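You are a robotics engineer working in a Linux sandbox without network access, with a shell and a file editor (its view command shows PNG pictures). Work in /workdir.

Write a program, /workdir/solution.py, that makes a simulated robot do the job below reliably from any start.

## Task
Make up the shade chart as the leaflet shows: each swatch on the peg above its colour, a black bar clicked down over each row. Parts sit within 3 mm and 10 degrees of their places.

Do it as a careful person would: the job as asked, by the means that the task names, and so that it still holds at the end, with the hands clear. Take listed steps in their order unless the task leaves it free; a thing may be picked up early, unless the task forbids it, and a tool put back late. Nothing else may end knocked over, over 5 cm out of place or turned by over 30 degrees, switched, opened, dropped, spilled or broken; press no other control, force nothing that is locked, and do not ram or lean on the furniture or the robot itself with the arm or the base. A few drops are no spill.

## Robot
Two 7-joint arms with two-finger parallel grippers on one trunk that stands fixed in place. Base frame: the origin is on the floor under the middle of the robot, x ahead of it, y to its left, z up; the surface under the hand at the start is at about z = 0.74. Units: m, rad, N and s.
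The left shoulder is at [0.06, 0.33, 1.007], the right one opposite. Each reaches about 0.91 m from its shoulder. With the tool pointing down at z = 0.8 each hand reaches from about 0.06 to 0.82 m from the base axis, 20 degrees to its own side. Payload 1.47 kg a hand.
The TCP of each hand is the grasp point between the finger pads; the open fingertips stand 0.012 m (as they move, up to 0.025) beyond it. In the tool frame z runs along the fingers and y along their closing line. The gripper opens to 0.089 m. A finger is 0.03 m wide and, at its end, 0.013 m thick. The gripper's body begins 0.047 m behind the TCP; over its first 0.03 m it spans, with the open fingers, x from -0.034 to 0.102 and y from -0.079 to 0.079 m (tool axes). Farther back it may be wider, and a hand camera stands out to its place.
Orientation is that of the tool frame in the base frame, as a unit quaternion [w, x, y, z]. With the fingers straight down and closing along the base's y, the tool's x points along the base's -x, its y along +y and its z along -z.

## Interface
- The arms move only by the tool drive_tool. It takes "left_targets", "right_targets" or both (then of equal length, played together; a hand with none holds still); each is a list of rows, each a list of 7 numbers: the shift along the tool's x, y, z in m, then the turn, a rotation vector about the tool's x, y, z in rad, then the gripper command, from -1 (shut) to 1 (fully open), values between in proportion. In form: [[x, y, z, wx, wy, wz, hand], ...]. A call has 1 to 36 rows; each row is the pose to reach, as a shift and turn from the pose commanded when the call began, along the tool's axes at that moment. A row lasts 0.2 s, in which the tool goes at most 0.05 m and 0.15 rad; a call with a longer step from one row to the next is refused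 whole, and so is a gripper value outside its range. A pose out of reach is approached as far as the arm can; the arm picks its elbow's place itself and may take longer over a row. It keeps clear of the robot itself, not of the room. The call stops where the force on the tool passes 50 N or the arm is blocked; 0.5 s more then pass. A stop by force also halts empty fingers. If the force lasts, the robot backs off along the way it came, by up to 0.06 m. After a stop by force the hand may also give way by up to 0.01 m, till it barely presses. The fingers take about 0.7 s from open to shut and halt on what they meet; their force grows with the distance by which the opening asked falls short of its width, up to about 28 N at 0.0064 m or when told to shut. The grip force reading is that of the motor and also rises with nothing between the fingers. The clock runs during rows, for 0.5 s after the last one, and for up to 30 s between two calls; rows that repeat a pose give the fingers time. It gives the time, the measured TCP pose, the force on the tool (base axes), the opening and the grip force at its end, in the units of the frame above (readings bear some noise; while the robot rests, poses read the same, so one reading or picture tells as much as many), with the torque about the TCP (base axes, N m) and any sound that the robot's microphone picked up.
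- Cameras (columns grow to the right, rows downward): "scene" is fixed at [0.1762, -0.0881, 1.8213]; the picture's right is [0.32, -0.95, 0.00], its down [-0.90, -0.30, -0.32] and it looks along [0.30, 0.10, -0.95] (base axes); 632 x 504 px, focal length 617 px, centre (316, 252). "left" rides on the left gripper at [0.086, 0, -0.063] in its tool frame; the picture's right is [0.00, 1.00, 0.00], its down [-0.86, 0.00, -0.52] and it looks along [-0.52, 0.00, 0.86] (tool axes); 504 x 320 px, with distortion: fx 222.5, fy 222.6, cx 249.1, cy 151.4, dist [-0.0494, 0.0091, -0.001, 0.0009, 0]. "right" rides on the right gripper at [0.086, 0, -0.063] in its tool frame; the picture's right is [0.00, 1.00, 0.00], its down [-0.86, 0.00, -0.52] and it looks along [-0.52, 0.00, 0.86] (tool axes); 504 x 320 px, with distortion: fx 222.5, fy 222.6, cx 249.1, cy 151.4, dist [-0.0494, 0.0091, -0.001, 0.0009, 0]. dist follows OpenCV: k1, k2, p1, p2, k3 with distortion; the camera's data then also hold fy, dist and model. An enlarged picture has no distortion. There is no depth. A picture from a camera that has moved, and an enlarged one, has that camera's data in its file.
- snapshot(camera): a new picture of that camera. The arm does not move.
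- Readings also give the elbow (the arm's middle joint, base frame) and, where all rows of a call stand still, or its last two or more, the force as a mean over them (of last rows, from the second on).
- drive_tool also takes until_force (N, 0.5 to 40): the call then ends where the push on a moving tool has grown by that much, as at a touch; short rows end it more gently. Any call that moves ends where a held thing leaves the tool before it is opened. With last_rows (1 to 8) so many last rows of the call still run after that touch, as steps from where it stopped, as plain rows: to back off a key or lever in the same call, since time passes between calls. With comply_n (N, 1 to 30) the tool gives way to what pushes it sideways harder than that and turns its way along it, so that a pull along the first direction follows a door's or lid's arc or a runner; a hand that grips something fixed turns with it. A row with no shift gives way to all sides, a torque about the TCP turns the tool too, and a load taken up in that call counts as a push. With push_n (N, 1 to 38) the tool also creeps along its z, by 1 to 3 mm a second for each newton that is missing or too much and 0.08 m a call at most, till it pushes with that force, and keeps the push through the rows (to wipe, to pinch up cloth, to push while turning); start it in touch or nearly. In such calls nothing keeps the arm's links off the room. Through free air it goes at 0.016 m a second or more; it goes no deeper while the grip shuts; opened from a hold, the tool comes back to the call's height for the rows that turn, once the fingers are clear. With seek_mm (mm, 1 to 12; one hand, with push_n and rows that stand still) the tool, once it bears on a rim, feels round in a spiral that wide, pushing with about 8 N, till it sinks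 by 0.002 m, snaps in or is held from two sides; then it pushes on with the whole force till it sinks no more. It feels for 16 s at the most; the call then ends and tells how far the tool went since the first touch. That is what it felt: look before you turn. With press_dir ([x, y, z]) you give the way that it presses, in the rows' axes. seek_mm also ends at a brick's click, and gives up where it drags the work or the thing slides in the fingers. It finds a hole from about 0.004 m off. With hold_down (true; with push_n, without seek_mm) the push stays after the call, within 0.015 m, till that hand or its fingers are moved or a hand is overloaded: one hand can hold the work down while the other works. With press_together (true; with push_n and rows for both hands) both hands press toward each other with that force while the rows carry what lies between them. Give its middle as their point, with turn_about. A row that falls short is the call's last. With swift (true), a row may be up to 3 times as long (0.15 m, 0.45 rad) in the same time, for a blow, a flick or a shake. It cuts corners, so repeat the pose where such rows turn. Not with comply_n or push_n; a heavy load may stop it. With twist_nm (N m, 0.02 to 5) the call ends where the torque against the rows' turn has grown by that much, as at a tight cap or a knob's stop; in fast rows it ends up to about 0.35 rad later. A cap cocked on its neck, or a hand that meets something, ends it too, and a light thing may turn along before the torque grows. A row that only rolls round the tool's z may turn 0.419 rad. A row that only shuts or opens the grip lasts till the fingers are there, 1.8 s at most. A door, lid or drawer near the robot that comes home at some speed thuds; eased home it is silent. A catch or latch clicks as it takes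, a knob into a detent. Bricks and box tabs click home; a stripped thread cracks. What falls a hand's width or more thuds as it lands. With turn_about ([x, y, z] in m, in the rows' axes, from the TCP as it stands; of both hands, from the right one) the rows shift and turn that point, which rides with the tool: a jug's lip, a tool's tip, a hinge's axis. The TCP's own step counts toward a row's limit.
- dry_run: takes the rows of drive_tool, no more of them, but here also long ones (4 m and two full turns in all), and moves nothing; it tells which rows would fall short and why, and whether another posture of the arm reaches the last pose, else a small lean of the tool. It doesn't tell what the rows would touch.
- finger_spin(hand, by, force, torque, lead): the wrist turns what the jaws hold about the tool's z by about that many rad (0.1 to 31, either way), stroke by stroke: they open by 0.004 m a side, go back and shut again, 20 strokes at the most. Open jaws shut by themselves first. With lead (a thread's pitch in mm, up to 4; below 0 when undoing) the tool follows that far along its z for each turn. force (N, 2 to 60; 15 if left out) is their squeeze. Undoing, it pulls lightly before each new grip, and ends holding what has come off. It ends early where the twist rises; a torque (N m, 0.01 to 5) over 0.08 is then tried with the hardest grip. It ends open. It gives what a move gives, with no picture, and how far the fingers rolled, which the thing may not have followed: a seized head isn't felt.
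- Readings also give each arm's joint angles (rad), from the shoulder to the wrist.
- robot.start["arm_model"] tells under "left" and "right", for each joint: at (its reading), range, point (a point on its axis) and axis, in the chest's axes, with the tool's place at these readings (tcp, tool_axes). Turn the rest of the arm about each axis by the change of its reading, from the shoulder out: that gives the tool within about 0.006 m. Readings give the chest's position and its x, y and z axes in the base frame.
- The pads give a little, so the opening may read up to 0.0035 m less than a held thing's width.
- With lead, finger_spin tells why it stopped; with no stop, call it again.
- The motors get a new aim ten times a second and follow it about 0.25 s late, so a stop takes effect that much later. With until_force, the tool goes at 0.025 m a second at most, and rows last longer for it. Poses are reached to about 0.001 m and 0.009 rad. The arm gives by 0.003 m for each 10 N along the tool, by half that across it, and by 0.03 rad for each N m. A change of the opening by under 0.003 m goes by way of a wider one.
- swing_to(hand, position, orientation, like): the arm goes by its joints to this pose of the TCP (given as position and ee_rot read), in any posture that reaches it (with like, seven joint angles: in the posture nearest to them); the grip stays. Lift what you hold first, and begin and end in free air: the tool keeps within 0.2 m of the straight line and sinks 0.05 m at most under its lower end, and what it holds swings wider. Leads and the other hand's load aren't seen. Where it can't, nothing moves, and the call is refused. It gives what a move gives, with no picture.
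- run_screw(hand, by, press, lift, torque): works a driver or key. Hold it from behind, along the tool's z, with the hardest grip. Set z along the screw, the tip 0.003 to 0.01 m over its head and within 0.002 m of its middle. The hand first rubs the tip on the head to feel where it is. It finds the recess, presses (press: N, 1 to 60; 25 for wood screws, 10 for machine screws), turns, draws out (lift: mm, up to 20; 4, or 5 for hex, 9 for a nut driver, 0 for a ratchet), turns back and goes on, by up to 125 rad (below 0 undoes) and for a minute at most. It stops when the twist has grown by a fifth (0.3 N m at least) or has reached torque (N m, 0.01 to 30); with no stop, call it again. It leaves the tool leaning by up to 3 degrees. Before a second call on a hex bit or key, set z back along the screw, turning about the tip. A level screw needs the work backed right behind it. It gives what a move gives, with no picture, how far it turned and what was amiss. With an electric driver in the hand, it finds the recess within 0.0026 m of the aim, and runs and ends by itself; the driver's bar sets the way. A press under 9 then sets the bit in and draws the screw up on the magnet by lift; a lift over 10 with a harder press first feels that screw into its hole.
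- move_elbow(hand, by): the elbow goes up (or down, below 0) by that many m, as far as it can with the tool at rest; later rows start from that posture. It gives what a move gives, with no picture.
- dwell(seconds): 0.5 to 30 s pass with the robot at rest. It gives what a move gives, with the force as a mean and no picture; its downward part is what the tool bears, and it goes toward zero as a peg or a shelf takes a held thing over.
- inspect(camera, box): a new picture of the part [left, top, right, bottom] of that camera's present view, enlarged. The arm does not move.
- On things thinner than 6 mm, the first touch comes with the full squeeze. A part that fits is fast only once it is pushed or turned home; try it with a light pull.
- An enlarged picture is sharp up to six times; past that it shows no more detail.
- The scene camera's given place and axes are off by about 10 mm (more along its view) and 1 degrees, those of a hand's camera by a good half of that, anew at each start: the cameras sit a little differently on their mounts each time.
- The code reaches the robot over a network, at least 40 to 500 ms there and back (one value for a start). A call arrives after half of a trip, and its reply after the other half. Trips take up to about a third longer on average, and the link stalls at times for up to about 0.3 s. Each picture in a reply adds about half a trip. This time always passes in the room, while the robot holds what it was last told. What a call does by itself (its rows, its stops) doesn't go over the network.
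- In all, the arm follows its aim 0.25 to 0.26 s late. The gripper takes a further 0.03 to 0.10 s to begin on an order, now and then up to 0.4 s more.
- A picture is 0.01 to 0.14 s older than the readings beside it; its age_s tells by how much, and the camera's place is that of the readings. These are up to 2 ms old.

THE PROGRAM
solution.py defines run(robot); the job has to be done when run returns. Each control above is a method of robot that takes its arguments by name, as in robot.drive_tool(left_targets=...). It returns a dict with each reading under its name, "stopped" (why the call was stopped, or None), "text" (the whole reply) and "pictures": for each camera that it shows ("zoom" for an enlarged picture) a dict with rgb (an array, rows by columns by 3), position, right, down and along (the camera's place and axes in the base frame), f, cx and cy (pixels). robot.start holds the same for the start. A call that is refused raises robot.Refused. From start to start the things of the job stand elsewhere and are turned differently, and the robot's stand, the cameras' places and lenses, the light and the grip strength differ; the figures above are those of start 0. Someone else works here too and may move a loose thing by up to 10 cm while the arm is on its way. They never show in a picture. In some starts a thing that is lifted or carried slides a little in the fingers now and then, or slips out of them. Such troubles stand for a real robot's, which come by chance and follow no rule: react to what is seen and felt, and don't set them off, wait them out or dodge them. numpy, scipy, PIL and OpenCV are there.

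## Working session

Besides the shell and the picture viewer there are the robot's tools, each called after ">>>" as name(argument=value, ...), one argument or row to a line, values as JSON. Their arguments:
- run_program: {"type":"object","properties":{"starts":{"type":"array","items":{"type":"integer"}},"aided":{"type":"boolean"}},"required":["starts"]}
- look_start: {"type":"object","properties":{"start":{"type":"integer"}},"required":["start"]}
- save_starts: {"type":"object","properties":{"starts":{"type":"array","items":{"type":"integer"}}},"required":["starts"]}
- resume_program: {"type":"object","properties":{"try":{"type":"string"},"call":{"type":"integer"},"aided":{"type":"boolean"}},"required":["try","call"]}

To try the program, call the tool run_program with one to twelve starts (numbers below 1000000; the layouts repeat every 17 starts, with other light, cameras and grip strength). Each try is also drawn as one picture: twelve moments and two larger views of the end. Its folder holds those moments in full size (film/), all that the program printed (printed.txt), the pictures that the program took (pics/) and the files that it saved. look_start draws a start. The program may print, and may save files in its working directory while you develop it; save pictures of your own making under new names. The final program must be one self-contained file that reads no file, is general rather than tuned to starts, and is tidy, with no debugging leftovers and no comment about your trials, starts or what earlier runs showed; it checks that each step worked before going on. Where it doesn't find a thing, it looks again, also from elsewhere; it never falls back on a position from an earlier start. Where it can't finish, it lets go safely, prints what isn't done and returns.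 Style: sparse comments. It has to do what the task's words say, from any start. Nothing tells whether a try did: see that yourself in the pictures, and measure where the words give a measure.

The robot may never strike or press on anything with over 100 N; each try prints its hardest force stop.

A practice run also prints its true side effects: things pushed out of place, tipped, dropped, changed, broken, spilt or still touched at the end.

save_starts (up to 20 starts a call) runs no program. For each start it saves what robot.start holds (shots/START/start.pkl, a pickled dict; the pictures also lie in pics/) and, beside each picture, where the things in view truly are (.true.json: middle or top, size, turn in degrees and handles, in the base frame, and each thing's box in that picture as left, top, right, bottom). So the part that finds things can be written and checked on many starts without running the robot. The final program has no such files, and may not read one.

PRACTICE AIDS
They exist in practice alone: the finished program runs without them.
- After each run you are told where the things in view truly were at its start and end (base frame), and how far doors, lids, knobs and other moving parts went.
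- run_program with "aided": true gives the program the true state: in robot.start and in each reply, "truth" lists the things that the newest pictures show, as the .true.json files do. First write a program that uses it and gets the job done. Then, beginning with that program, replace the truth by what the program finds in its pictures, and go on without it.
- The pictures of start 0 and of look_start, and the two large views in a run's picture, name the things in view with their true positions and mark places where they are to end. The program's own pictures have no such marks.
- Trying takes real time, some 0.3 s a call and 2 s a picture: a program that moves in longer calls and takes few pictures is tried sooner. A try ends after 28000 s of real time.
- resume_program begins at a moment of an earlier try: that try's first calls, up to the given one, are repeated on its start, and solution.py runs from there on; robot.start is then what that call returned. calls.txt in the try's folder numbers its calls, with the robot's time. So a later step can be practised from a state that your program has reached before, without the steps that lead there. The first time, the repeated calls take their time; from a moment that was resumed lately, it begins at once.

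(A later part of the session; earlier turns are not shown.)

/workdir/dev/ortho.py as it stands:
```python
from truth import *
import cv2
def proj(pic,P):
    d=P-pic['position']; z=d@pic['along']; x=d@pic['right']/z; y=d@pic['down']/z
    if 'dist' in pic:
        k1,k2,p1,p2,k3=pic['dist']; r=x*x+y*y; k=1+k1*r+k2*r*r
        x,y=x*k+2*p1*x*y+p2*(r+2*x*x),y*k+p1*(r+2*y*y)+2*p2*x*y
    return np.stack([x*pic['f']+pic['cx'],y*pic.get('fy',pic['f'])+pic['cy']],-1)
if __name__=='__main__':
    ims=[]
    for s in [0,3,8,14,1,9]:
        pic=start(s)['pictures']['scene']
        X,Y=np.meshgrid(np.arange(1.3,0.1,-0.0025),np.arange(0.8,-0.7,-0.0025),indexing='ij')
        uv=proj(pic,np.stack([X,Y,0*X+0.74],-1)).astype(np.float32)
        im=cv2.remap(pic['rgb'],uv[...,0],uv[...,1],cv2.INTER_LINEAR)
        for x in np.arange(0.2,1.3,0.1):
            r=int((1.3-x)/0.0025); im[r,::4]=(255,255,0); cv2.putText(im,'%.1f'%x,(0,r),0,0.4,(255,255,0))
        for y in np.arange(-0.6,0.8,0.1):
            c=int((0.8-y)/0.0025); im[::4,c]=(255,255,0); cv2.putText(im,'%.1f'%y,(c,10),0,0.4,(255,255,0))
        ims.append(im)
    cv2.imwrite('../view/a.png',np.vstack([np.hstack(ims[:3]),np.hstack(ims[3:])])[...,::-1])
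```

```bash
cd /workdir; cat src/p0_head.py src/p1_picture.py src/p2_board.py src/p3_fit.py src/p4_room.py
```

```text
"""Make up the shade chart: swatches onto their pegs row by row, then a bar clicked down over each row."""
import itertools

import cv2
import numpy as np
from scipy.optimize import least_squares, linear_sum_assignment
from scipy.spatial.transform import Rotation

# Board frame: origin in the middle of the sheet, x up the page, y to its left.
ROWS = (0.104, 0.018, -0.068)
COLUMNS = (0.069, 0.023, -0.023, -0.069)
PEGS = np.array([(x, y, 0.0) for x in ROWS for y in COLUMNS])
DOTS = PEGS - (0.035, 0, 0)
LABELS = np.vstack([PEGS - (0.064, 0, 0), [(0.130, y, 0) for y in (0.055, 0.0, -0.055)]])
SHEET = (0.145, 0.120)
BOARD = (0.149, 0.124, 0.014)
PEG_TOP, POST_Y, POST_SHOULDER, POST_TOP = 0.010, 0.106, 0.012, 0.0235
# Swatch frame: origin under the middle of the tab, the tuft along -x. Bar frame: under its middle, x along it.
TAB = (0.010, 0.008, 0.012)
SLOT = (0.005, 0.0025)
TUFT = ((-0.010, -0.020, -0.030, -0.038, -0.045, -0.051, -0.056), (0.006, 0.010, 0.0122, 0.013, 0.011, 0.008, 0.004))
BAR = (0.115, 0.007, 0.009)
HOLE = 0.0035
# Leaflet frame: origin in the middle of its foot, x to its back.
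LEAFLET_WIDTH, LEAFLET_LENGTH, LEAFLET_LEAN = 0.42, 0.297, np.radians(60)
WALL_GAP = 0.025
# Tool frame.
FULL_OPEN, TIP, PAD = 0.089, 0.025, 0.015
CAMERA, CAMERA_TILT = np.array([0.086, 0, -0.063]), 0.544
TOOL_DOWN = np.diag([-1.0, 1.0, -1.0, 1.0])

inv = np.linalg.inv
norm = np.linalg.norm


class Trouble(Exception):
    """A step did not work out; the caller may try it another way."""


def pose(x=0.0, y=0.0, z=0.0, yaw=0.0, pitch=0.0, roll=0.0):
    x, y, z, yaw, pitch, roll = np.broadcast_arrays(x, y, z, yaw, pitch, roll)
    T = np.zeros(x.shape + (4, 4))
    angles = np.stack([yaw, pitch, roll], -1).reshape(-1, 3)
    T[..., :3, :3] = Rotation.from_euler('ZYX', angles).as_matrix().reshape(x.shape + (3, 3))
    T[..., :, 3] = np.stack([x, y, z, np.ones(x.shape)], -1)
    return T


def apply(T, points):
    points = np.asarray(points, float)
    if points.ndim == 1:
        return T[..., :3, :3] @ points + T[..., :3, 3]
    return points @ np.swapaxes(T[..., :3, :3], -1, -2) + T[..., None, :3, 3]


def raised(T, height):
    return pose(z=height) @ T


def heading(T):
    return np.arctan2(T[..., 1, 0], T[..., 0, 0])


def difference(A, B):
    """Distance and angle between two poses."""
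    return norm(A[:3, 3] - B[:3, 3]), Rotation.from_matrix(A[:3, :3].T @ B[:3, :3]).magnitude()


def grid(*axes):
    return np.array(list(itertools.product(*axes)), float)


class Picture:
    """A picture with its camera; mount is the camera's shift and turn from its nominal place."""

    def __init__(self, data, mount=(0,) * 6):
        self.data = data
        self.log = np.log(data['rgb'].astype(np.float32) + 8)
        self.remount(mount)

    def remount(self, mount):
        axes = np.array([self.data[k] for k in ('right', 'down', 'along')]).T
        self.origin = self.data['position'] + axes @ mount[:3]
        self.axes = axes @ Rotation.from_rotvec(mount[3:]).as_matrix()
        return self

    def project(self, points):
        d, c = (points - self.origin) @ self.axes, self.data
        depth = np.maximum(d[..., 2], 1e-3)
        x, y = np.clip(d[..., 0] / depth, -1.6, 1.6), np.clip(d[..., 1] / depth, -1.6, 1.6)
        if c.get('dist') is not None:
            k1, k2, p1, p2, k3 = c['dist']
            r = x * x + y * y
            x, y = x * k + 2 * p1 * x * y + p2 * (r + 2 * x * x), y * k + p1 * (r + 2 * y * y) + 2 * p2 * x * y
        return np.stack([x * c['f'] + c['cx'] - 0.5, y * c.get('fy', c['f']) + c['cy'] - 0.5], -1)

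    def sample(self, points):
        """Log colours at points in the room; NaN outside the picture."""
        uv = self.project(points).astype(np.float32)
        flat = uv.reshape(-1, uv.shape[-2], 2)
        colours = cv2.remap(self.log, flat, None, cv2.INTER_LINEAR, borderValue=(np.nan,) * 3)
        return colours.reshape(uv.shape[:-1] + (3,))

    def plan(self, frame, half_x, half_y, step):
        """The frame's xy plane seen from above, its x along the columns and its y along the rows."""
        nx, ny = round(half_x / step), round(half_y / step)
        x, y = np.meshgrid(np.arange(-nx, nx + 1) * step, np.arange(-ny, ny + 1) * step)
        return self.sample(apply(frame, np.stack([x, y, 0 * x], -1)))

    def pixel(self, point):
        """The size of a pixel at a point."""
        return max((point - self.origin) @ self.axes[:, 2], 0.01) / self.data['f']


def blur(image, sigma):
    """Gaussian blur that ignores NaN."""
    seen = np.isfinite(image).astype(np.float32)
    total = cv2.GaussianBlur(np.nan_to_num(image).astype(np.float32), (0, 0), sigma)
    return total / np.maximum(cv2.GaussianBlur(seen, (0, 0), sigma), 1e-3)


def turned(template, angle):
    middle = (template.shape[1] - 1) / 2, (template.shape[0] - 1) / 2
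    return cv2.warpAffine(template, cv2.getRotationMatrix2D(middle, -np.degrees(angle), 1), template.shape[1::-1])


def correlate(image, template):
    return cv2.filter2D(image, -1, template, borderType=cv2.BORDER_CONSTANT)


def best_turn(respond, angles):
    """For each pixel the best response over the angles, and that angle."""
    best = respond(angles[0])
    which = np.full(best.shape, angles[0])
    for angle in angles[1:]:
        response = respond(angle)
        which[response > best] = angle
        best = np.maximum(best, response)
    return best, which


def peaks(score, radius, least):
    top = (score >= cv2.dilate(score, np.ones((2 * radius + 1,) * 2))) & (score > least)
    return sorted(zip(*np.nonzero(top)), key=lambda at: -score[at])


def at_pixel(frame, shape, step, row, column, yaw):
    return frame @ pose((column - shape[1] // 2) * step, (row - shape[0] // 2) * step, 0, yaw)


def board_print(step, half_x, half_y):
    """How dark the board is from above: rim, dots, pegs and lettering."""
    nx, ny = round(half_x / step), round(half_y / step)
    x, y = np.meshgrid(np.arange(-nx, nx + 1) * step, np.arange(-ny, ny + 1) * step)
    dark = np.where((abs(x) > SHEET[0]) | (abs(y) > SHEET[1]), 0.3, 0.0)
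    dark[(dark > 0) & (abs(x) < BOARD[0] + 0.001) & (abs(y) < BOARD[1] + 0.001)] = 1
    for dot, peg in zip(DOTS, PEGS):
        radius = np.hypot((x - dot[0]) / 0.0167, (y - dot[1]) / 0.0107)
        dark += np.clip((1 - radius) * 0.013 / step + 0.5, 0, 1)
        dark += (abs(x - peg[0]) < 0.006) & (abs(y - peg[1]) < 0.004)
    for label in LABELS:
        dark += 0.3 * ((abs(x - label[0]) < 0.004) & (abs(y - label[1]) < 0.02))
    return dark.astype(np.float32)


def find_board(picture, near, reach):
    """The best match for the board within reach of a pose at the sheet's height, and its score."""
    step = 0.003
    frame = pose(*near[:3, 3])
    dark = -picture.plan(frame, reach + 0.15, reach + 0.15, step).min(-1)
    relief = np.nan_to_num(np.tanh((dark - blur(dark, 4)) / 0.3))
    model = board_print(step, 0.21, 0.21)
    model = blur(model, 0.8) - blur(model, 4)
    best, yaw = best_turn(lambda a: correlate(relief, turned(model, a)), np.radians(np.arange(0, 360, 3.0)))
    at = np.unravel_index(best.argmax(), best.shape)
    return at_pixel(frame, best.shape, step, *at, yaw[at]), best[at] / abs(model).sum()


def edge(corners, spacing, tint=(0, 0, 0), weight=1.0, slack=0.0, normal=(0, 0, 1)):
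    """Samples along a polyline that runs anticlockwise round a face: place, outward direction, tint, weight, slack.

    The tint is the direction in colour in which the face differs from what is beside it; zero stands for any.
    """
    rows = []
    for a, b in itertools.pairwise(np.array(corners, float)):
        n = max(1, round(norm(b - a) / spacing))
        out = np.cross(b - a, normal) / norm(b - a)
        rows += [[*(a + (b - a) * (k + 0.5) / n), *out, *tint, weight, slack] for k in range(n)]
    return np.array(rows)


def rectangle(half_x, half_y, z):
    return [(half_x, -half_y, z), (half_x, half_y, z), (-half_x, half_y, z), (-half_x, -half_y, z), (half_x, -half_y, z)]


def edge_strength(picture, shape, poses, gap):
    """For each pose and sample of the shape, how clearly the picture shows an edge there (-1 to 1, NaN if unseen)."""
    gap = max(gap, 1.1 * picture.pixel(np.reshape(poses, (-1, 4, 4))[0, :3, 3]))
    across = shape[:, 3:6] * np.maximum(gap, shape[:, 10:11])
    step = picture.sample(apply(poses, shape[:, :3] - across)) - picture.sample(apply(poses, shape[:, :3] + across))
    tint = shape[:, 6:9]
    contrast = np.where(tint.any(1), (step * tint).sum(-1), norm(step, axis=-1) / 1.7)
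    return contrast / (abs(contrast) + 0.15)


def edge_score(pictures, shape, poses, gap=0.0):
    return sum(np.nan_to_num(edge_strength(p, shape, poses, gap)) @ shape[:, 9] for p in pictures) / shape[:, 9].sum()


def fit(pictures, shape, place, spread, gap, rounds=8, samples=250):
    """The arguments of place(), within about spread of zero, that lay the shape on the pictures' edges."""
    random = np.random.default_rng(0)
    spread = np.array(spread, float)
    best, scatter = np.zeros(len(spread)), np.diag(spread ** 2)
    for k in range(rounds):
        trials = np.vstack([best, random.multivariate_normal(best, scatter, samples * (1 if k else 4))])
        score = edge_score(pictures, shape, place(*trials.T), gap * 0.7 ** k) - 0.002 * ((trials / spread) ** 2).sum(1)
        top = trials[np.argsort(-score)[:samples // 12]]
        best = top[0]
        scatter = (top - best).T @ (top - best) / len(top) + np.diag((0.15 * 0.7 ** k * spread) ** 2)
    return best, float(edge_score(pictures, shape, place(*best))) / len(pictures)


def find_leaflet(pictures, board, table):
    """The leaflet stands somewhere beyond the board and is brighter than what is round it."""
    top = LEAFLET_LENGTH * np.array([np.cos(LEAFLET_LEAN), 0, np.sin(LEAFLET_LEAN)])
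    side = np.array([0, LEAFLET_WIDTH / 2, 0])
    face = (-np.sin(LEAFLET_LEAN), 0, np.cos(LEAFLET_LEAN))
    shape = edge([side, -side, top - side, top + side, side], 0.025, (0.5, 0.3, 0.2), normal=face)
    trials = grid(np.arange(0.14, 0.40, 0.012), np.arange(-0.3, 0.3, 0.02), np.arange(-0.45, 0.46, 0.06))
    trials[:, :2] += board[:2, 3]
    score = edge_score(pictures, shape, pose(*trials.T[:2], table, trials[:, 2]), 0.012)
    found = []
    for x, y, yaw in trials[np.argsort(-score)[:6]]:
        def place(dx, dy, turn):
            return pose(x + dx, y + dy, table, yaw + turn)
        shift, quality = fit(pictures, shape, place, (0.01, 0.02, 0.04), 0.012, rounds=3, samples=120)
        found.append((place(*shift), quality))
    return max(found, key=lambda f: f[1])


def find_wall(pictures, board, table):
    """The y of the wall beside the table: there the colour changes sharply along a straight line."""
    xs, ys = board[0, 3] + np.arange(-0.15, 0.3, 0.015), np.arange(0.40, 0.80, 0.002)
    points = grid(xs, ys, [table]).reshape(len(xs), len(ys), 3)
    steps = []
    for picture in pictures:
        colour = picture.sample(points)
        steps.append(colour[:, :-6, 0] - colour[:, 6:, 0])
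    strength = np.nan_to_num(np.tanh(np.vstack(steps) / 0.3)).mean(0)
    return ys[3 + strength.argmax()] + WALL_GAP, strength.max()
```

```bash
cd /workdir; cat dev/base.py dev/kin.py dev/load.py dev/truth.py dev/m4.py
```

```text
import numpy as np, cv2, pickle
from scipy.spatial.transform import Rotation as Rot
np.set_printoptions(precision=4, suppress=True, linewidth=200)
def quat_R(q):
    return Rot.from_quat([q[1], q[2], q[3], q[0]]).as_matrix()

DOWN = np.diag([-1.0, 1.0, -1.0])
def tool_R(yaw, pitch=0.0, roll=0.0):
    return Rot.from_euler('z', yaw).as_matrix() @ Rot.from_euler('y', -pitch).as_matrix() @ Rot.from_euler('x', roll).as_matrix() @ DOWN
LOG = []
class Arm:
    def __init__(self, robot, side):
        self.robot, self.side = robot, side
        self.take(robot.start)
        self.g = 1.0
    def take(self, r):
        self.last = r
        self.p = np.array(r[self.side + '_position'])
        self.R = quat_R(r[self.side + '_ee_rot'])
    def drive(self, rows, **kw):
        r = self.robot.drive_tool(**{self.side + '_targets': [[float(x) for x in q] for q in rows]}, **kw)
        self.take(r)
        return r
    def move(self, p, R=None, g=None, step=0.045, turn=0.14, hold=0, quiet=False, **kw):
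        R = self.R if R is None else R
        if g is not None: self.g = g
        d = self.R.T @ (np.array(p) - self.p)
        w = Rot.from_matrix(self.R.T @ R).as_rotvec()
        n = int(max(1, np.ceil(np.linalg.norm(d) / step), np.ceil(np.linalg.norm(w) / turn)))
        r = self.drive([[*(d * k / n), *(w * k / n), self.g] for k in list(range(1, n + 1)) + [n] * hold], **kw)
        s = self.side
        if not quiet:
            print(s, 'to', np.round(p, 4), 'err mm', ((self.p - p) * 1000).round(1), 'mrad', (Rot.from_matrix(self.R @ R.T).as_rotvec() * 1000).round(0), 'F', r[s + '_contact_force'], 'op', r[s + '_opening'], r[s + '_gripper_force'], 't', r['time'], 'q', np.round(r[s + '_joint angles'], 2), notes(r))
        return r
    def snap(self, tag, box=None):
        r = self.robot.snapshot(camera=self.side) if box is None else self.robot.inspect(camera=self.side, box=box)
        pic = r['pictures'][self.side if box is None else 'zoom']
        LOG.append(dict(tag=tag, side=self.side, pic=pic, p=self.p, R=self.R, truth=r.get('truth'), keys=list(r)))
        return pic
def save():
    pickle.dump(LOG, open('log.pkl', 'wb'))
def quat(R):
    x, y, z, w = Rot.from_matrix(R).as_quat()
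    return [float(w), float(x), float(y), float(z)]
def swing(A, K, p, R, twist=0.0):
    q, ok = K.inverse(p, R, twist)
    t0 = A.last['time']
    r = A.robot.swing_to(hand=A.side, position=[float(v) for v in p], orientation=quat(R), like=[float(v) for v in q[0]])
    A.take(r)
    print('swing', ok, 'err', ((A.p - p) * 1000).round(1), (Rot.from_matrix(A.R @ R.T).as_rotvec() * 1000).round(0), 'q', q[0].round(2), 'dq', (np.array(r[A.side + '_joint angles']) - q[0]).round(2), 'dt', round(r['time'] - t0, 1), r['stopped'], notes(r))
def notes(r):
    return [l[:70] for l in r['text'].split('\n') if not l.startswith(('left', 'right', 'chest', 'time'))]
def G(w): return 2 * w / 0.089 - 1
def Rz(a): return Rot.from_euler('z', a).as_matrix()
def turn(axis, angle):
    """Rotation matrices about one unit axis for an array of angles."""
    K = np.cross(np.eye(3), axis)
    a = np.asarray(angle)[..., None, None]
    return np.eye(3) + np.sin(a) * K + (1 - np.cos(a)) * (K @ K)

class Kinematics:
    def __init__(self, start, side):
        m = start['arm_model'][side]
        self.at, self.limits = np.array(m['at']), np.array(m['range'])
        self.points = np.array(m['point']) + start['chest position']
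        self.axes = np.array(m['axis']) / np.linalg.norm(m['axis'], axis=1)[:, None]
        self.tcp = np.array(m['tcp']) + start['chest position']
        self.tool = Rot.from_matrix(np.array(m['tool_axes']).T).as_matrix()
        self.shoulder = self.points[0]
        self.sign = self.axes[0, 2]

    def forward(self, q):
        R, t = np.tile(np.eye(3), (len(q), 1, 1)), np.zeros((len(q), 3))
        points, axes = [], []
        for i in range(7):
            points.append(R @ self.points[i] + t)
            axes.append(R @ self.axes[i])
            R = R @ turn(self.axes[i], q[:, i] - self.at[i])
            t = points[-1] - R @ self.points[i]
        return R @ self.tcp + t, R @ self.tool, np.stack(points, 1), np.stack(axes, 1)

    def inverse(self, p, R, twist=0.0):
        p, R = np.reshape(p, (-1, 3)), np.reshape(R, (-1, 3, 3))
        d = p - 0.247 * R[:, :, 2] - self.shoulder
        q = np.tile([0, 0.5, 0, 1.6, 0, 1.2, 0.0], (len(p), 1))
        q[:, 0] = self.sign * np.arctan2(d[:, 1], d[:, 0])
        q[:, 2] = twist
        _, Rq, _, axes = self.forward(q)
        D = np.swapaxes(Rq, 1, 2) @ R
        q[:, 6] = np.arctan2(D[:, 1, 0] - D[:, 0, 1], D[:, 0, 0] + D[:, 1, 1]) * (axes[:, 6] * Rq[:, :, 2]).sum(1)
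        free = [0, 1, 3, 4, 5, 6]
        for _ in range(25):
            pq, Rq, points, axes = self.forward(q)
            e = np.c_[p - pq, 0.3 * Rot.from_matrix(R @ np.swapaxes(Rq, 1, 2)).as_rotvec()]
            Jt = np.concatenate([np.cross(axes, pq[:, None] - points), 0.3 * axes], 2)[:, free]
            dq = np.linalg.solve(Jt @ np.swapaxes(Jt, 1, 2) + 1e-4 * np.eye(6), Jt @ e[..., None])[..., 0]
            q[:, free] += dq / np.maximum(1, np.abs(dq).max(1, keepdims=True) / 0.4)
            q[:, 3] = np.maximum(q[:, 3], 0.55)
        q[:, 6] = (q[:, 6] + np.pi) % (2 * np.pi) - np.pi
        return q, np.linalg.norm(e, axis=1) < 5e-4
import glob, pickle, time, sys
for f in sorted(glob.glob('/workdir/src/p*.py')): exec(compile(open(f).read(), f, 'exec'))
from truth import truth, start
np.set_printoptions(precision=4, suppress=True, linewidth=200)
def show(a): return np.clip(np.nan_to_num(np.exp(a))-8,0,255).astype(np.uint8)
def write(im, name='a'): cv2.imwrite(f'/workdir/view/{name}.png', np.ascontiguousarray(im[..., ::-1]))
def tile(ims, cols):
    h=max(i.shape[0] for i in ims); w=max(i.shape[1] for i in ims)
    ims=[np.pad(i,((0,h-i.shape[0]),(0,w-i.shape[1]),(0,0))) for i in ims]; ims+= [0*ims[0]]*(-len(ims)%cols)
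    return np.vstack([np.hstack(ims[k:k+cols]) for k in range(0,len(ims),cols)])
def line(im, pic, P, col=(255,0,0), closed=True):
    cv2.polylines(im,[(pic.project(np.array(P))*16).astype(np.int32)],closed,col,1,cv2.LINE_AA,4)
def wrap(a): return (a+np.pi)%(2*np.pi)-np.pi
def true_board(t): return pose(*t['centre'][:2],0.754,np.radians(t['yaw']+90))
def true_swatch(t): return pose(*t['centre'][:2],t['centre'][2]-0.006,np.radians(t['yaw']+90))@pose(0.023)
import json, numpy as np, pickle
def truth(s):
    T={}; bars=[]
    for c in ['scene','left','right']:
        for t in json.load(open(f'/workdir/shots/{s}/pics/000_{c}.true.json'))['things']:
            if t['name']=='clamp bar':
                if t['centre'] not in [b['centre'] for b in bars]: bars.append(t)
            else: T[t['name']]=t
    return T,bars
def start(s): return pickle.load(open(f'/workdir/shots/{s}/start.pkl','rb'))
import pickle, numpy as np, cv2
from ortho import proj
from scipy.optimize import least_squares
from scipy.ndimage import map_coordinates, gaussian_filter1d
from scipy.spatial.transform import Rotation as Rot
np.set_printoptions(precision=4, suppress=True, linewidth=200)
L4=pickle.load(open('../runs/004_start0/log.pkl','rb')); L5=pickle.load(open('../runs/005_start0/log.pkl','rb'))
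def Rz(a): return Rot.from_euler('z',a).as_matrix()
def corrected(l,x,usetool=False):
    pic=dict(l['pic']); A=np.array([pic['right'],pic['down'],pic['along']]).T; pos=pic['position']
    if usetool:
        A=l['R']@np.array([[0,1,0],[-.8556,0,-.5176],[-.5176,0,.8556]]).T; pos=l['p']+l['R']@[.0863,0,-.063]
    pic['position']=pos+A@x[:3]; A=A@Rot.from_rotvec(x[3:6]).as_matrix()
    pic['right'],pic['down'],pic['along']=A.T
    pic['cx']-=.5; pic['cy']-=.5
    return pic
def samp(img,uv):
    return np.stack([map_coordinates(img[...,c].astype(float),[uv[...,1],uv[...,0]],order=1,cval=np.nan) for c in range(3)],-1)
def dots(x): return np.array([[u*x[10],v*x[11]-.018,0] for v in (1,0,-1) for u in (-1.5,-.5,.5,1.5)])@Rz(x[9]).T+x[6:9]
def measure(pic,x):
    out={}; R=Rz(x[9]); th=np.linspace(0,2*np.pi,40,endpoint=False)
    E=np.c_[.0105*np.cos(th),.0165*np.sin(th),0*th]; N=np.c_[np.cos(th)/.0105,np.sin(th)/.0165,0*th]; N/=np.linalg.norm(N,axis=1)[:,None]
    t=np.arange(-.004,.00401,.0001)
    for i,w in enumerate(dots(x)):
        if i==3: continue
        pr=samp(pic['rgb'],proj(pic,(E[:,None]+N[:,None]*t[:,None])@R.T+w))
        if np.isnan(pr).any(): continue
        g=gaussian_filter1d(pr,4,axis=1,order=1); g=np.linalg.norm(g,axis=2)
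        d=t[g.argmax(1)]
        A=np.c_[N[:,:2],N[:,:2]**2]
        s=least_squares(lambda p:A@p-d,np.zeros(4),loss='cauchy',f_scale=.0002)
        if (abs(s.fun)<.0004).mean()>.85: out[i]=proj(pic,w+R@[*s.x[:2],0]); sizes.append(s.x[2:])
    return out
sizes=[]
if __name__=='__main__':
  for name,views in [('zoom',[l for l in L4+L5 if l['tag']=='boardz' or l['tag']=='sidez']),('raw',[l for l in L4+L5 if l['tag'] in('board','side')])]:
    x=np.array([0.0069,0.0001,-0.008,0.0006,0.0064,0.0019,.5045,-.0912,.754,-1.627,0.046,0.086])
    for it in range(2):
        M=[measure(corrected(l,x),x) for l in views]
        def res(x,ut=False,flat=True):
            r=[(proj(corrected(l,x,ut),dots(x)[list(m)])-np.array(list(m.values())))/l['pic']['f']*1000*np.linalg.norm(dots(x)[list(m)]-l['pic']['position'],axis=1)[:,None] for l,m in zip(views,M) if m]
            return np.concatenate(r).ravel() if flat else r
        s=least_squares(res,x,loss='soft_l1',f_scale=.3); x=s.x
    print(name,[len(m) for m in M],x,np.degrees(x[9]),np.std(s.fun))
    print(np.array([np.r_[r.mean(0),r.std(0)] for r in res(x,flat=False)]).T.round(2))
    s=least_squares(res,x,args=(True,),loss='soft_l1',f_scale=.3); print('tool',s.x,np.std(s.fun))
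    print(np.median(sizes,0))
```

```bash
cd /workdir; cat dev/e4.py dev/m7.py dev/mont.py; ls runs/006_start0 runs/006_start0/pics; cat runs/006_start0/printed.txt | cut -c1-260 | head -70
```

```text
def run(robot):
    L, R = Arm(robot, 'left'), Arm(robot, 'right')
    KL, KR = Kinematics(robot.start, 'left'), Kinematics(robot.start, 'right')
    swing(R, KR, np.array([0.45, -0.33, 0.95]), tool_R(0.5))
    T = {t['name']: t for t in robot.start['truth']}
    B, byaw = np.array([0.5037, -0.0915, 0.754]), -1.627
    up = np.array([0, 0, 1.0])
    for name, flip, pitch, u, v in [('red', 0, 0.1, -0.069, 0.018), ('blue', np.pi, -0.75, -0.023, -0.068)]:
        t = T[name + ' swatch']; a = np.radians(t['yaw'] + 90)
        tab = np.array(t['centre']) + 0.023 * np.array([np.cos(a), np.sin(a), 0])
        Rm = tool_R(a + flip, pitch)
        gx = 0.015 * np.clip(pitch / 0.7, -1, 1)
        g = np.array([gx, 0, 0.025])
        low = max((Rm @ [s, 0, 0.025])[2] * -1 for s in (-0.015, 0.015))
        p = tab - Rm @ g; p[2] = 0.742 + low
        swing(L, KL, p + 0.09 * up, Rm)
        L.move(p + 0.02 * up, Rm, g=G(0.036))
        L.move(p + 0.008 * up, Rm)
        L.snap('pre', [189, 150, 309, 226])
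        L.move(p, Rm, until_force=3)
        r = L.drive([[0, 0, 0, 0, 0, 0, -1]]); L.g = -1; print('grip', r['left_opening'], r['left_gripper_force'], r['left_contact_force'], (L.p - p) * 1000)
        held = L.R.T @ (tab - L.p)
        L.snap('held', [189, 150, 309, 226])
        L.move(p + 0.09 * up, Rm)
        L.snap('lifted', [189, 150, 309, 226])
        peg = B + Rz(byaw) @ [u, v, 0.006]
        Rm = tool_R(byaw + np.pi / 2 + flip, pitch)
        p = peg - Rm @ held
        swing(L, KL, p + 0.08 * up, Rm)
        for h in (0.03, 0.02, 0.016, 0.013): L.move(p + h * up, Rm)
        L.snap('hover', [129, 110, 369, 262])
        for h in (0.010, 0.008, 0.006, 0.003, 0.0, -0.002): L.move(p + h * up, Rm, until_force=6)
        L.snap('down', [129, 110, 369, 262])
        L.drive([[0, 0, 0, 0, 0, 0, G(0.026)]]); L.g = G(0.026)
        L.move(p + 0.08 * up, Rm)
        L.snap('after', [129, 60, 369, 212])
        print([t for t in LOG[-1]['truth'] if t['name'] in (name + ' swatch', 'shade board')])
    swing(L, KL, np.array([0.45, 0.25, 0.95]), tool_R(0.3))
    bar = np.array([0.488, -0.278, 0.7545]); Rm = tool_R(np.radians(3))
    p = bar + [0, 0, 0.025 - 0.0035]
    swing(R, KR, p + 0.09 * up, Rm, 0.3)
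    R.move(p + 0.01 * up, Rm, g=G(0.03)); R.move(p, Rm, until_force=3)
    r = R.drive([[0, 0, 0, 0, 0, 0, -1]]); R.g = -1; print('grip', r['right_opening'], r['right_gripper_force'], r['right_contact_force'], (R.p - p) * 1000)
    held = R.R.T @ (bar - R.p); held[1] = 0
    R.move(p + 0.09 * up, Rm)
    R.snap('bar')
    Rm = tool_R(byaw)
    p = B + Rz(byaw) @ [0, 0.018, 0.0165] - Rm @ held
    swing(R, KR, p + 0.08 * up, Rm)
    for h in (0.03, 0.02, 0.016, 0.014): R.move(p + h * up, Rm)
    R.snap('barhover')
    for h in (0.011, 0.008, 0.006, 0.004, 0.002, 0.0, -0.002, -0.004): R.move(p + h * up, Rm, until_force=12); print('   torque', R.last['right_wrist_torque'])
    R.snap('bardown')
    R.drive([[0, 0, 0, 0, 0, 0, G(0.03)]]); R.g = G(0.03)
    R.move(p + 0.08 * up, Rm)
    R.snap('barafter')
    print([t for t in LOG[-1]['truth'] if t['name'] in ('clamp bar', 'shade board')])
    save()
exec(open('base.py').read()); exec(open('kin.py').read())
from truth import *; from m4 import corrected, proj
K=Kinematics(start(0),'left')
x=np.array([0.0067,-0.0001,-0.0083,-0.0005,0.0067,0.0022])
ims=[]
for l in pickle.load(open('../runs/007_start0/log.pkl','rb')):
    pic=corrected(l,x); p,R,P,A=K.forward(np.array([l['q']])); k=1.6
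    im=cv2.resize(pic['rgb'],None,fx=k,fy=k,interpolation=cv2.INTER_CUBIC)
    def pt(X,c): cv2.circle(im,tuple((proj(pic,X)*k).astype(int)),2,c,-1)
    for i in (1,3,5):
        for t in np.arange(-.1,.151,.05): pt(P[0,i]+t*A[0,i],(255,0,0) if t>0.001 else (0,0,255) if t<-.001 else (0,0,0))
    for t in np.arange(0,.31,.05): pt(p[0]-t*R[0,:,2],(0,160,0))
    ims.append(im[::-1,::-1])
f=cv2.imread('../runs/006_start0/film/05_44s.png')[...,::-1]
cv2.imwrite('../view/a.png',np.hstack(ims+[cv2.resize(f[:400,:400],(512,512))])[...,::-1])
q=np.array([[-0.66,0.45,1.12,2.33,-0.69,0.51,-3.07]]); p,R,P,A=K.forward(q); print(P[0,3],A[0,3],P[0,5],A[0,5])
for s in range(17):
    K=Kinematics(start(s),'left'); p,R,P,A=K.forward(K.at[None]); print(s,P[0,3],A[0,3],(P[0,3]+.13*A[0,3])[1].round(3),(P[0,5]+.11*A[0,5])[1].round(3))
import sys
from PIL import Image, ImageDraw
def mont(files, out, cols=3, scale=1.0):
    ims=[Image.open(f).convert('RGB') for f in files]
    if scale!=1: ims=[i.resize((int(i.width*scale),int(i.height*scale)),Image.LANCZOS) for i in ims]
    w=max(i.width for i in ims); h=max(i.height for i in ims)
    M=Image.new('RGB',(w*min(cols,len(ims)),h*((len(ims)+cols-1)//cols)))
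    for k,i in enumerate(ims):
        ImageDraw.Draw(i).text((3,3),files[k].split('/')[-1],fill=(255,255,0))
        M.paste(i,((k%cols)*w,(k//cols)*h))
    M.save(out)
if __name__=='__main__':
    mont(sys.argv[4:],sys.argv[1],int(sys.argv[2]),float(sys.argv[3]))
runs/006_start0:
calls.txt
film
film.png
log.pkl
pics
printed.txt
solution.py

runs/006_start0/pics:
000_left.json
000_left.png
000_right.json
000_right.png
000_scene.json
000_scene.png
007_zoom.json
007_zoom.png
010_zoom.json
010_zoom.png
013_zoom.json
013_zoom.png
020_zoom.json
020_zoom.png
028_zoom.json
028_zoom.png
032_zoom.json
032_zoom.png
037_zoom.json
037_zoom.png
041_zoom.json
041_zoom.png
043_zoom.json
043_zoom.png
050_zoom.json
050_zoom.png
058_zoom.json
058_zoom.png
061_zoom.json
061_zoom.png
070_right.json
070_right.png
078_right.json
078_right.png
088_right.json
088_right.png
091_right.json
091_right.png
swing [ True] err [0.  0.  0.1] [-0.  2.  1.] q [ 0.   -0.25  0.    2.35  0.    1.04  2.64] dq [ 0.02  0.   -0.02 -0.   -0.01  0.    0.  ] dt 6.5 None []
swing [ True] err [-0.5  0.3  0.2] [ 0. -1. -1.] q [0.21 0.18 0.   2.18 0.01 0.68 3.11] dq [ 0.17  0.   -0.17  0.    0.05  0.   -0.04] dt 13.9 None []
left to [0.55   0.2235 0.7884] err mm [-1.5 -0.1  0.6] mrad [ 1.  3. -1.] F [-0.1, -0.6, -0.2] op 0.0356 0.0 t 14.9 q [ 0.37  0.33 -0.15  2.22  0.11  0.5   3.03] []
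left to [0.55   0.2235 0.7764] err mm [ 1.5 -0.8 -0.4] mrad [ 1.  3. -1.] F [-0.7, -0.4, -0.1] op 0.0356 0.1 t 15.7 q [ 0.4   0.37 -0.18  2.21  0.15  0.48  3.  ] []
left to [0.55   0.2235 0.7684] err mm [-0.8  0.2 -0.2] mrad [ 3. -7. -0.] F [0.2, -0.1, 0.2] op 0.0356 0.1 t 16.7 q [ 0.44  0.39 -0.22  2.22  0.18  0.44  2.98] []
grip 0.016 27.8 [-0.7, -0.6, 0.6] [-0.7639  0.0762 -0.1726]
left to [0.55   0.2235 0.8584] err mm [-0.5  0.9 -0.3] mrad [-2. -1. -3.] F [0.4, -0.3, 0.0] op 0.016 28.0 t 19.2 q [ 0.49  0.19 -0.28  2.18  0.09  0.68  3.04] []
swing [ True] err [ 0.1  0.4 -0. ] [ 1. -0.  4.] q [ 0.67  0.43  0.    1.8  -0.08  0.83 -2.48] dq [-0.04  0.    0.04  0.   -0.03 -0.    0.02] dt 7.1 None []
left to [ 0.5246 -0.0236  0.8122] err mm [0.7 2.  2.2] mrad [-1. -4. -4.] F [0.6, 0.5, 0.0] op 0.016 28.2 t 27.3 q [ 0.65  0.51  0.01  1.84 -0.09  0.71 -2.47] []
left to [ 0.5246 -0.0236  0.8022] err mm [-1.4 -1.6  0.4] mrad [-3. -2. -6.] F [0.3, -0.1, 0.4] op 0.016 27.2 t 28.1 q [ 0.66  0.53  0.01  1.84 -0.1   0.69 -2.46] []
left to [ 0.5246 -0.0236  0.7982] err mm [-0.5  0.2 -1.3] mrad [ 5. 10.  4.] F [0.3, 0.5, -0.2] op 0.016 28.3 t 29.0 q [ 0.65  0.55  0.01  1.83 -0.1   0.7  -2.46] []
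left to [ 0.5246 -0.0236  0.7952] err mm [-0.5  0.1 -0.5] mrad [ 1. -2.  4.] F [-0.4, 0.8, -0.3] op 0.016 27.9 t 29.8 q [ 0.66  0.54  0.01  1.84 -0.1   0.67 -2.45] []
left to [ 0.5246 -0.0236  0.7922] err mm [ 0.2 -0.  -1.2] mrad [-1. -2. -6.] F [-0.6, 0.7, 0.4] op 0.016 27.4 t 30.7 q [ 0.65  0.55  0.01  1.84 -0.1   0.66 -2.46] []
left to [ 0.5246 -0.0236  0.7902] err mm [-0.2 -0.1 -0.5] mrad [ 0. -4.  6.] F [-0.2, -0.1, 0.3] op 0.016 28.2 t 31.4 q [ 0.66  0.55  0.01  1.84 -0.1   0.66 -2.45] []
left to [ 0.5246 -0.0236  0.7882] err mm [ 0.3 -0.1  0.6] mrad [-3.  6. -4.] F [1.1, 0.5, 0.1] op 0.016 28.0 t 32.2 q [ 0.65  0.56  0.02  1.84 -0.1   0.67 -2.47] []
left to [ 0.5246 -0.0236  0.7852] err mm [0.1 0.5 0.2] mrad [ 0. -4.  6.] F [2.9, -0.4, 0.3] op 0.016 27.8 t 33.2 q [ 0.66  0.56  0.01  1.85 -0.11  0.65 -2.44] []
left to [ 0.5246 -0.0236  0.7822] err mm [0.1 0.4 0.6] mrad [-3. -0. -4.] F [2.8, -0.2, 0.2] op 0.016 28.1 t 34.0 q [ 0.65  0.56  0.02  1.85 -0.1   0.65 -2.46] []
left to [ 0.5246 -0.0236  0.7802] err mm [ 0.1 -0.6  2. ] mrad [ 5. -0. -4.] F [-0.3, 1.8, 3.1] op 0.016 28.0 t 34.7 q [ 0.66  0.57  0.01  1.84 -0.11  0.66 -2.45] []
left to [ 0.5246 -0.0236  0.8622] err mm [ 0.4  2.4 -0.7] mrad [1. 4. 4.] F [-0.5, -0.3, -0.2] op 0.0259 0.0 t 37.5 q [ 0.63  0.43  0.04  1.8  -0.1   0.83 -2.47] []
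[{'name': 'shade board', 'centre': [0.504, -0.091, 0.759], 'size': [0.248, 0.298, 0.038], 'yaw': -93.0, 'tilt': 0, 'foot_top_z': [0.74, 0.777]}, {'name': 'red swatch', 'centre': [0.502, -0.023, 0.76], 'size': [0.026, 0.066, 0.012], 'yaw': -93.0, 'tilt': 0, 'fo
swing [ True] err [ 0.2 -0.2 -0.1] [ 1. -4. -4.] q [-0.05  0.38  0.    2.01 -2.04 -0.01  2.02] dq [-0.06  0.    0.06  0.   -0.01  0.02 -0.01] dt 6.7 None []
left to [0.6539 0.2906 0.7905] err mm [-1.8  0.2 -2.2] mrad [-1. 11.  1.] F [0.0, -0.1, -0.4] op 0.0359 0.2 t 45.5 q [-0.28  0.55  0.28  1.97 -2.36  0.15  2.27] ['the left forearm leant on something, up to 13 N', 'stops so far: 1', 'stopped in row 2 (left hand
left to [0.6539 0.2906 0.7785] err mm [ 1.2 -3.3  7.1] mrad [ 0.  3. -3.] F [-0.4, -0.5, 0.2] op 0.0359 0.0 t 47.3 q [-0.21  0.56  0.22  1.95 -2.41  0.14  2.35] ['the left forearm leant on something, up to 43 N', 'hardest press of base, trunk or arm so far: 40
left to [0.6539 0.2906 0.7705] err mm [ 0.9 -0.2 -0.4] mrad [ 0.  3. -3.] F [0.3, 0.3, 0.8] op 0.0359 0.1 t 48.6 q [-0.24  0.6   0.26  1.94 -2.46  0.18  2.37] ['hardest press of base, trunk or arm so far: 40 N', 'stops so far: 2']
grip 0.016 28.4 [-0.6, 0.4, 1.2] [ 1.176  -0.091   0.6832]
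left to [0.6539 0.2906 0.8605] err mm [0.9 0.5 0.3] mrad [0. 1. 8.] F [-1.1, 0.0, -0.6] op 0.016 28.1 t 51.1 q [-0.04  0.38 -0.02  2.01 -2.01 -0.02  2.  ] ['hardest press of base, trunk or arm so far: 40 N', 'stops so far: 2']
swing [ True] err [-0.1  0.9 -0.3] [3. 0. 6.] q [ 0.94  0.22  0.    2.23 -1.32  0.58  2.  ] dq [-0.01  0.    0.01 -0.    0.01  0.01 -0.  ] dt 2.4 None ['hardest press of base, trunk or arm so far: 40 N', 'stops so far: 2']
left to [ 0.4321 -0.0646  0.8152] err mm [ 0.2 -1.   1.8] mrad [-3.  0. -1.] F [-1.0, -0.6, 0.1] op 0.016 27.5 t 54.5 q [ 0.94  0.34 -0.    2.21 -1.48  0.55  2.18] ['hardest press of base, trunk or arm so far: 40 N', 'stops so far: 2']
left to [ 0.4321 -0.0646  0.8052] err mm [ 0.3  2.  -1.2] mrad [-3.  0. -1.] F [-0.3, -0.4, 1.2] op 0.016 28.2 t 55.3 q [ 0.94  0.37 -0.01  2.2  -1.52  0.55  2.23] ['hardest press of base, trunk or arm so far: 40 N', 'stops so far: 2']
left to [ 0.4321 -0.0646  0.8012] err mm [-0.7 -0.  -0.1] mrad [ 6.  3. -4.] F [0.2, -0.2, 0.6] op 0.016 27.6 t 56.1 q [ 0.94  0.38 -0.    2.2  -1.51  0.55  2.22] ['hardest press of base, trunk or arm so far: 40 N', 'stops so far: 2']
left to [ 0.4321 -0.0646  0.7982] err mm [ 1.8  0.1 -0.2] mrad [-3.  0. -1.] F [-0.4, -0.1, 0.5] op 0.016 27.8 t 56.8 q [ 0.94  0.39 -0.01  2.19 -1.53  0.55  2.24] ['hardest press of base, trunk or arm so far: 40 N', 'stops so far: 2']
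left to [ 0.4321 -0.0646  0.7952] err mm [-0.7 -0.7  1. ] mrad [-3.  0. -3.] F [0.3, 0.1, 1.0] op 0.016 28.1 t 57.7 q [ 0.94  0.39 -0.01  2.19 -1.53  0.55  2.25] ['hardest press of base, trunk or arm so far: 40 N', 'stops so far: 2']
left to [ 0.4321 -0.0646  0.7932] err mm [-0.5  0.2 -0.7] mrad [ 6. -4.  3.] F [0.1, -1.2, 0.3] op 0.016 27.8 t 58.5 q [ 0.95  0.4  -0.01  2.19 -1.54  0.56  2.26] ['hardest press of base, trunk or arm so far: 40 N', 'stops so far: 2']
left to [ 0.4321 -0.0646  0.7912] err mm [-0.  -0.3 -0.9] mrad [1. 5. 5.] F [-0.7, 0.4, -0.6] op 0.016 27.4 t 59.3 q [ 0.94  0.41 -0.01  2.18 -1.53  0.55  2.26] ['hardest press of base, trunk or arm so far: 40 N', 'stops so far: 2']
left to [ 0.4321 -0.0646  0.7882] err mm [0.8 0.1 0.7] mrad [-4. -8. -5.] F [0.1, -0.6, -0.2] op 0.016 28.1 t 60.1 q [ 0.94  0.41 -0.01  2.19 -1.57  0.55  2.29] ['hardest press of base, trunk or arm so far: 40 N', 'stops so far: 2']
left to [ 0.4321 -0.0646  0.7852] err mm [ 1.1 -0.2  0.1] mrad [-1.  5.  4.] F [-0.7, 0.7, 0.1] op 0.016 28.0 t 60.9 q [ 0.94  0.42 -0.01  2.18 -1.55  0.55  2.27] ['hardest press of base, trunk or arm so far: 40 N', 'stops so far: 2']
left to [ 0.4321 -0.0646  0.7832] err mm [ 0.9 -0.2  2.1] mrad [ 1.  0. -1.] F [1.5, 2.2, 2.6] op 0.016 28.0 t 61.7 q [ 0.94  0.42 -0.01  2.18 -1.56  0.55  2.28] ['hardest press of base, trunk or arm so far: 40 N', 'stops so far: 2']
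left to [ 0.4321 -0.0646  0.8652] err mm [-2.  -0.4  1.1] mrad [ 2.  3. -3.] F [0.1, -0.9, 0.5] op 0.0261 0.1 t 64.2 q [ 0.92  0.21  0.03  2.23 -1.32  0.58  2.  ] ['hardest press of base, trunk or arm so far: 40 N', 'stops so far: 2']
[{'name': 'shade board', 'centre': [0.504, -0.091, 0.759], 'size': [0.248, 0.298, 0.038], 'yaw': -93.0, 'tilt': 0, 'foot_top_z': [0.74, 0.777]}, {'name': 'blue swatch', 'centre': [0.414, -0.064, 0.76], 'size': [0.026, 0.066, 0.012], 'yaw': -93.0, 'tilt': 0, 'f
swing [ True] err [ 0.   0.2 -0.3] [4. 3. 1.] q [ 0.2  -0.22  0.    2.32 -0.    1.04 -2.64] dq [ 0.04  0.   -0.04 -0.   -0.01  0.    0.01] dt 6.1 None ['hardest press of base, trunk or arm so far: 40 N', 'stops so far: 2']
swing [ True] err [-0.4  0.3  0.2] [-4. -2. -0.] q [-0.18  0.02  0.3   2.34 -0.01  0.79 -3.07] dq [ 0.02 -0.   -0.02  0.   -0.   -0.    0.  ] dt 71.0 None ['hardest press of base, trunk or arm so far: 40 N', 'stops so far: 2']
right to [ 0.488 -0.278  0.786] err mm [-0.7 -1.6 -1.2] mrad [-4. -2. -0.] F [-0.2, 0.3, 0.8] op 0.0305 0.1 t 79.0 q [-0.15  0.21  0.26  2.39 -0.11  0.55 -3.  ] ['hardest press of base, trunk or arm so far: 40 N', 'stops so far: 2']
right to [ 0.488 -0.278  0.776] err mm [0.8 0.8 1.2] mrad [ 4.  0. -0.] F [-0.5, 0.0, -0.6] op 0.0305 0.0 t 79.9 q [-0.15  0.23  0.26  2.39 -0.11  0.53 -3.  ] ['hardest press of base, trunk or arm so far: 40 N', 'stops so far: 2']
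grip 0.0139 28.5 [0.4, -0.2, -0.1] [0.7 0.8 1.3]
right to [ 0.488 -0.278  0.866] err mm [ 2.5 -3.4  0. ] mrad [ 2.  6. -0.] F [-0.1, 0.9, -0.8] op 0.0139 27.4 t 82.5 q [-0.18  0.03  0.29  2.32 -0.01  0.8  -3.08] ['hardest press of base, trunk or arm so far: 40 N', 'stops so far: 2']
swing [ True] err [-0.1 -0.5 -0.1] [-1.  1.  2.] q [ 0.47  0.27  0.    1.99  0.    0.89 -1.04] dq [-0.05  0.    0.06 -0.   -0.02  0.    0.01] dt 3.1 None ['hardest press of base, trunk or arm so far: 40 N', 'stops so far: 2']
right to [ 0.5216 -0.0933  0.8233] err mm [0.4 2.  1.4] mrad [ 1. -7. -3.] F [-0.2, 0.2, 0.1] op 0.0139 27.8 t 86.6 q [ 0.48  0.35  0.    2.03 -0.    0.76 -1.03] ['hardest press of base, trunk or arm so far: 40 N', 'stops so far: 2']
right to [ 0.5216 -0.0933  0.8133] err mm [-0.5 -0.  -0.9] mrad [-1.  4. -3.] F [0.1, 0.5, 0.7] op 0.0139 27.6 t 87.4 q [ 0.47  0.37  0.    2.03 -0.    0.74 -1.03] ['hardest press of base, trunk or arm so far: 40 N', 'stops so far: 2']
right to [ 0.5216 -0.0933  0.8093] err mm [ 0.1 -0.2 -0.3] mrad [-1.  4.  5.] F [-0.2, 0.0, -0.7] op 0.0139 28.2 t 88.2 q [ 0.47  0.38  0.01  2.03 -0.    0.74 -1.04] ['hardest press of base, trunk or arm so far: 40 N', 'stops so far: 2']
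right to [ 0.5216 -0.0933  0.8073] err mm [0.4 0.1 0.1] mrad [ 3. -6. -3.] F [0.7, -0.4, -1.1] op 0.0139 27.9 t 89.0 q [ 0.47  0.38  0.    2.04 -0.    0.72 -1.03] ['hardest press of base, trunk or arm so far: 40 N', 'stops so far: 2']
right to [ 0.5216 -0.0933  0.8043] err mm [ 0.7 -1.2  0.1] mrad [-1.  4.  5.] F [0.0, 0.1, -0.6] op 0.0139 27.9 t 89.9 q [ 0.46  0.39  0.01  2.03 -0.    0.72 -1.04] ['hardest press of base, trunk or arm so far: 40 N', 'stops so far: 2']
   torque [-0.01, 0.03, -0.01]
right to [ 0.5216 -0.0933  0.8013] err mm [-0.1  0.3 -0.5] mrad [-4.  2. -2.] F [0.5, -0.5, -0.5] op 0.0139 28.2 t 90.7 q [ 0.47  0.4   0.    2.04 -0.    0.71 -1.03] ['hardest press of base, trunk or arm so far: 40 N', 'stops so far: 2']
   torque [-0.01, -0.01, 0.02]
right to [ 0.5216 -0.0933  0.7993] err mm [-0.   0.1  0.4] mrad [ 8. -3. -2.] F [-0.8, -0.3, -0.2] op 0.0139 27.5 t 91.4 q [ 0.46  0.39  0.01  2.05  0.    0.7  -1.04] ['hardest press of base, trunk or arm so far: 40 N', 'stops so far: 2']
   torque [0.01, 0.03, -0.02]
right to [ 0.5216 -0.0933  0.7973] err mm [-0.1  0.1 -0.6] mrad [-3.  3. -2.] F [0.3, -0.7, -0.1] op 0.0139 28.0 t 92.2 q [ 0.47  0.4   0.01  2.04 -0.    0.7  -1.03] ['hardest press of base, trunk or arm so far: 40 N', 'stops so far: 2']
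   torque [0.0, 0.01, 0.0]
right to [ 0.5216 -0.0933  0.7953] err mm [-0.6  0.1  0. ] mrad [ 1. -7. -2.] F [0.9, 0.5, -0.3] op 0.0139 27.6 t 93.0 q [ 0.47  0.4   0.01  2.05 -0.01  0.68 -1.03] ['hardest press of base, trunk or arm so far: 40 N', 'stops so far: 2']
   torque [-0.05, -0.02, 0.11]
right to [ 0.5216 -0.0933  0.7933] err mm [-0.  -0.2  0.6] mrad [ 0.  0. -0.] F [0.0, 0.2, 0.6] op 0.0139 27.7 t 94.1 q [ 0.47  0.41  0.01  2.04 -0.    0.69 -1.04] ['heard: snap', 'hardest press of base, trunk or arm so far: 40 N', 'stops so far: 2', 'stopped 
   torque [0.05, -0.1, -0.01]
right to [ 0.5216 -0.0933  0.7913] err mm [-0.  -0.2  2.6] mrad [ 0.  0. -0.] F [-2.4, -1.1, 3.9] op 0.0139 28.2 t 94.9 q [ 0.47  0.41  0.01  2.04 -0.    0.69 -1.04] ['hardest press of base, trunk or arm so far: 40 N', 'stops so far: 2']
   torque [0.01, -0.02, 0.04]
right to [ 0.5216 -0.0933  0.7893] err mm [-0.  -0.2  4.6] mrad [ 0.  0. -0.] F [0.2, -1.1, 0.5] op 0.0139 27.9 t 96.3 q [ 0.46  0.41  0.01  2.04 -0.01  0.69 -1.04] ['hardest press of base, trunk or arm so far: 40 N', 'stops so far: 2', 'stopped in row 1 (righ
   torque [0.07, -0.03, -0.04]
right to [ 0.5216 -0.0933  0.8733] err mm [-0.  -1.7 -1.4] mrad [ 0.  0. -0.] F [0.4, -0.2, -0.1] op 0.0299 0.0 t 98.3 q [ 0.45  0.27  0.02  1.99 -0.01  0.88 -1.04] ['hardest press of base, trunk or arm so far: 40 N', 'stops so far: 2']
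[{'name': 'shade board', 'centre': [0.504, -0.091, 0.759], 'size': [0.248, 0.298, 0.038], 'yaw': -93.0, 'tilt': 0, 'foot_top_z': [0.74, 0.777]}, {'name': 'clamp bar', 'centre': [0.522, -0.092, 0.771], 'size': [0.23, 0.014, 0.009], 'yaw': -93.0, 'tilt': 0, 'foo
```

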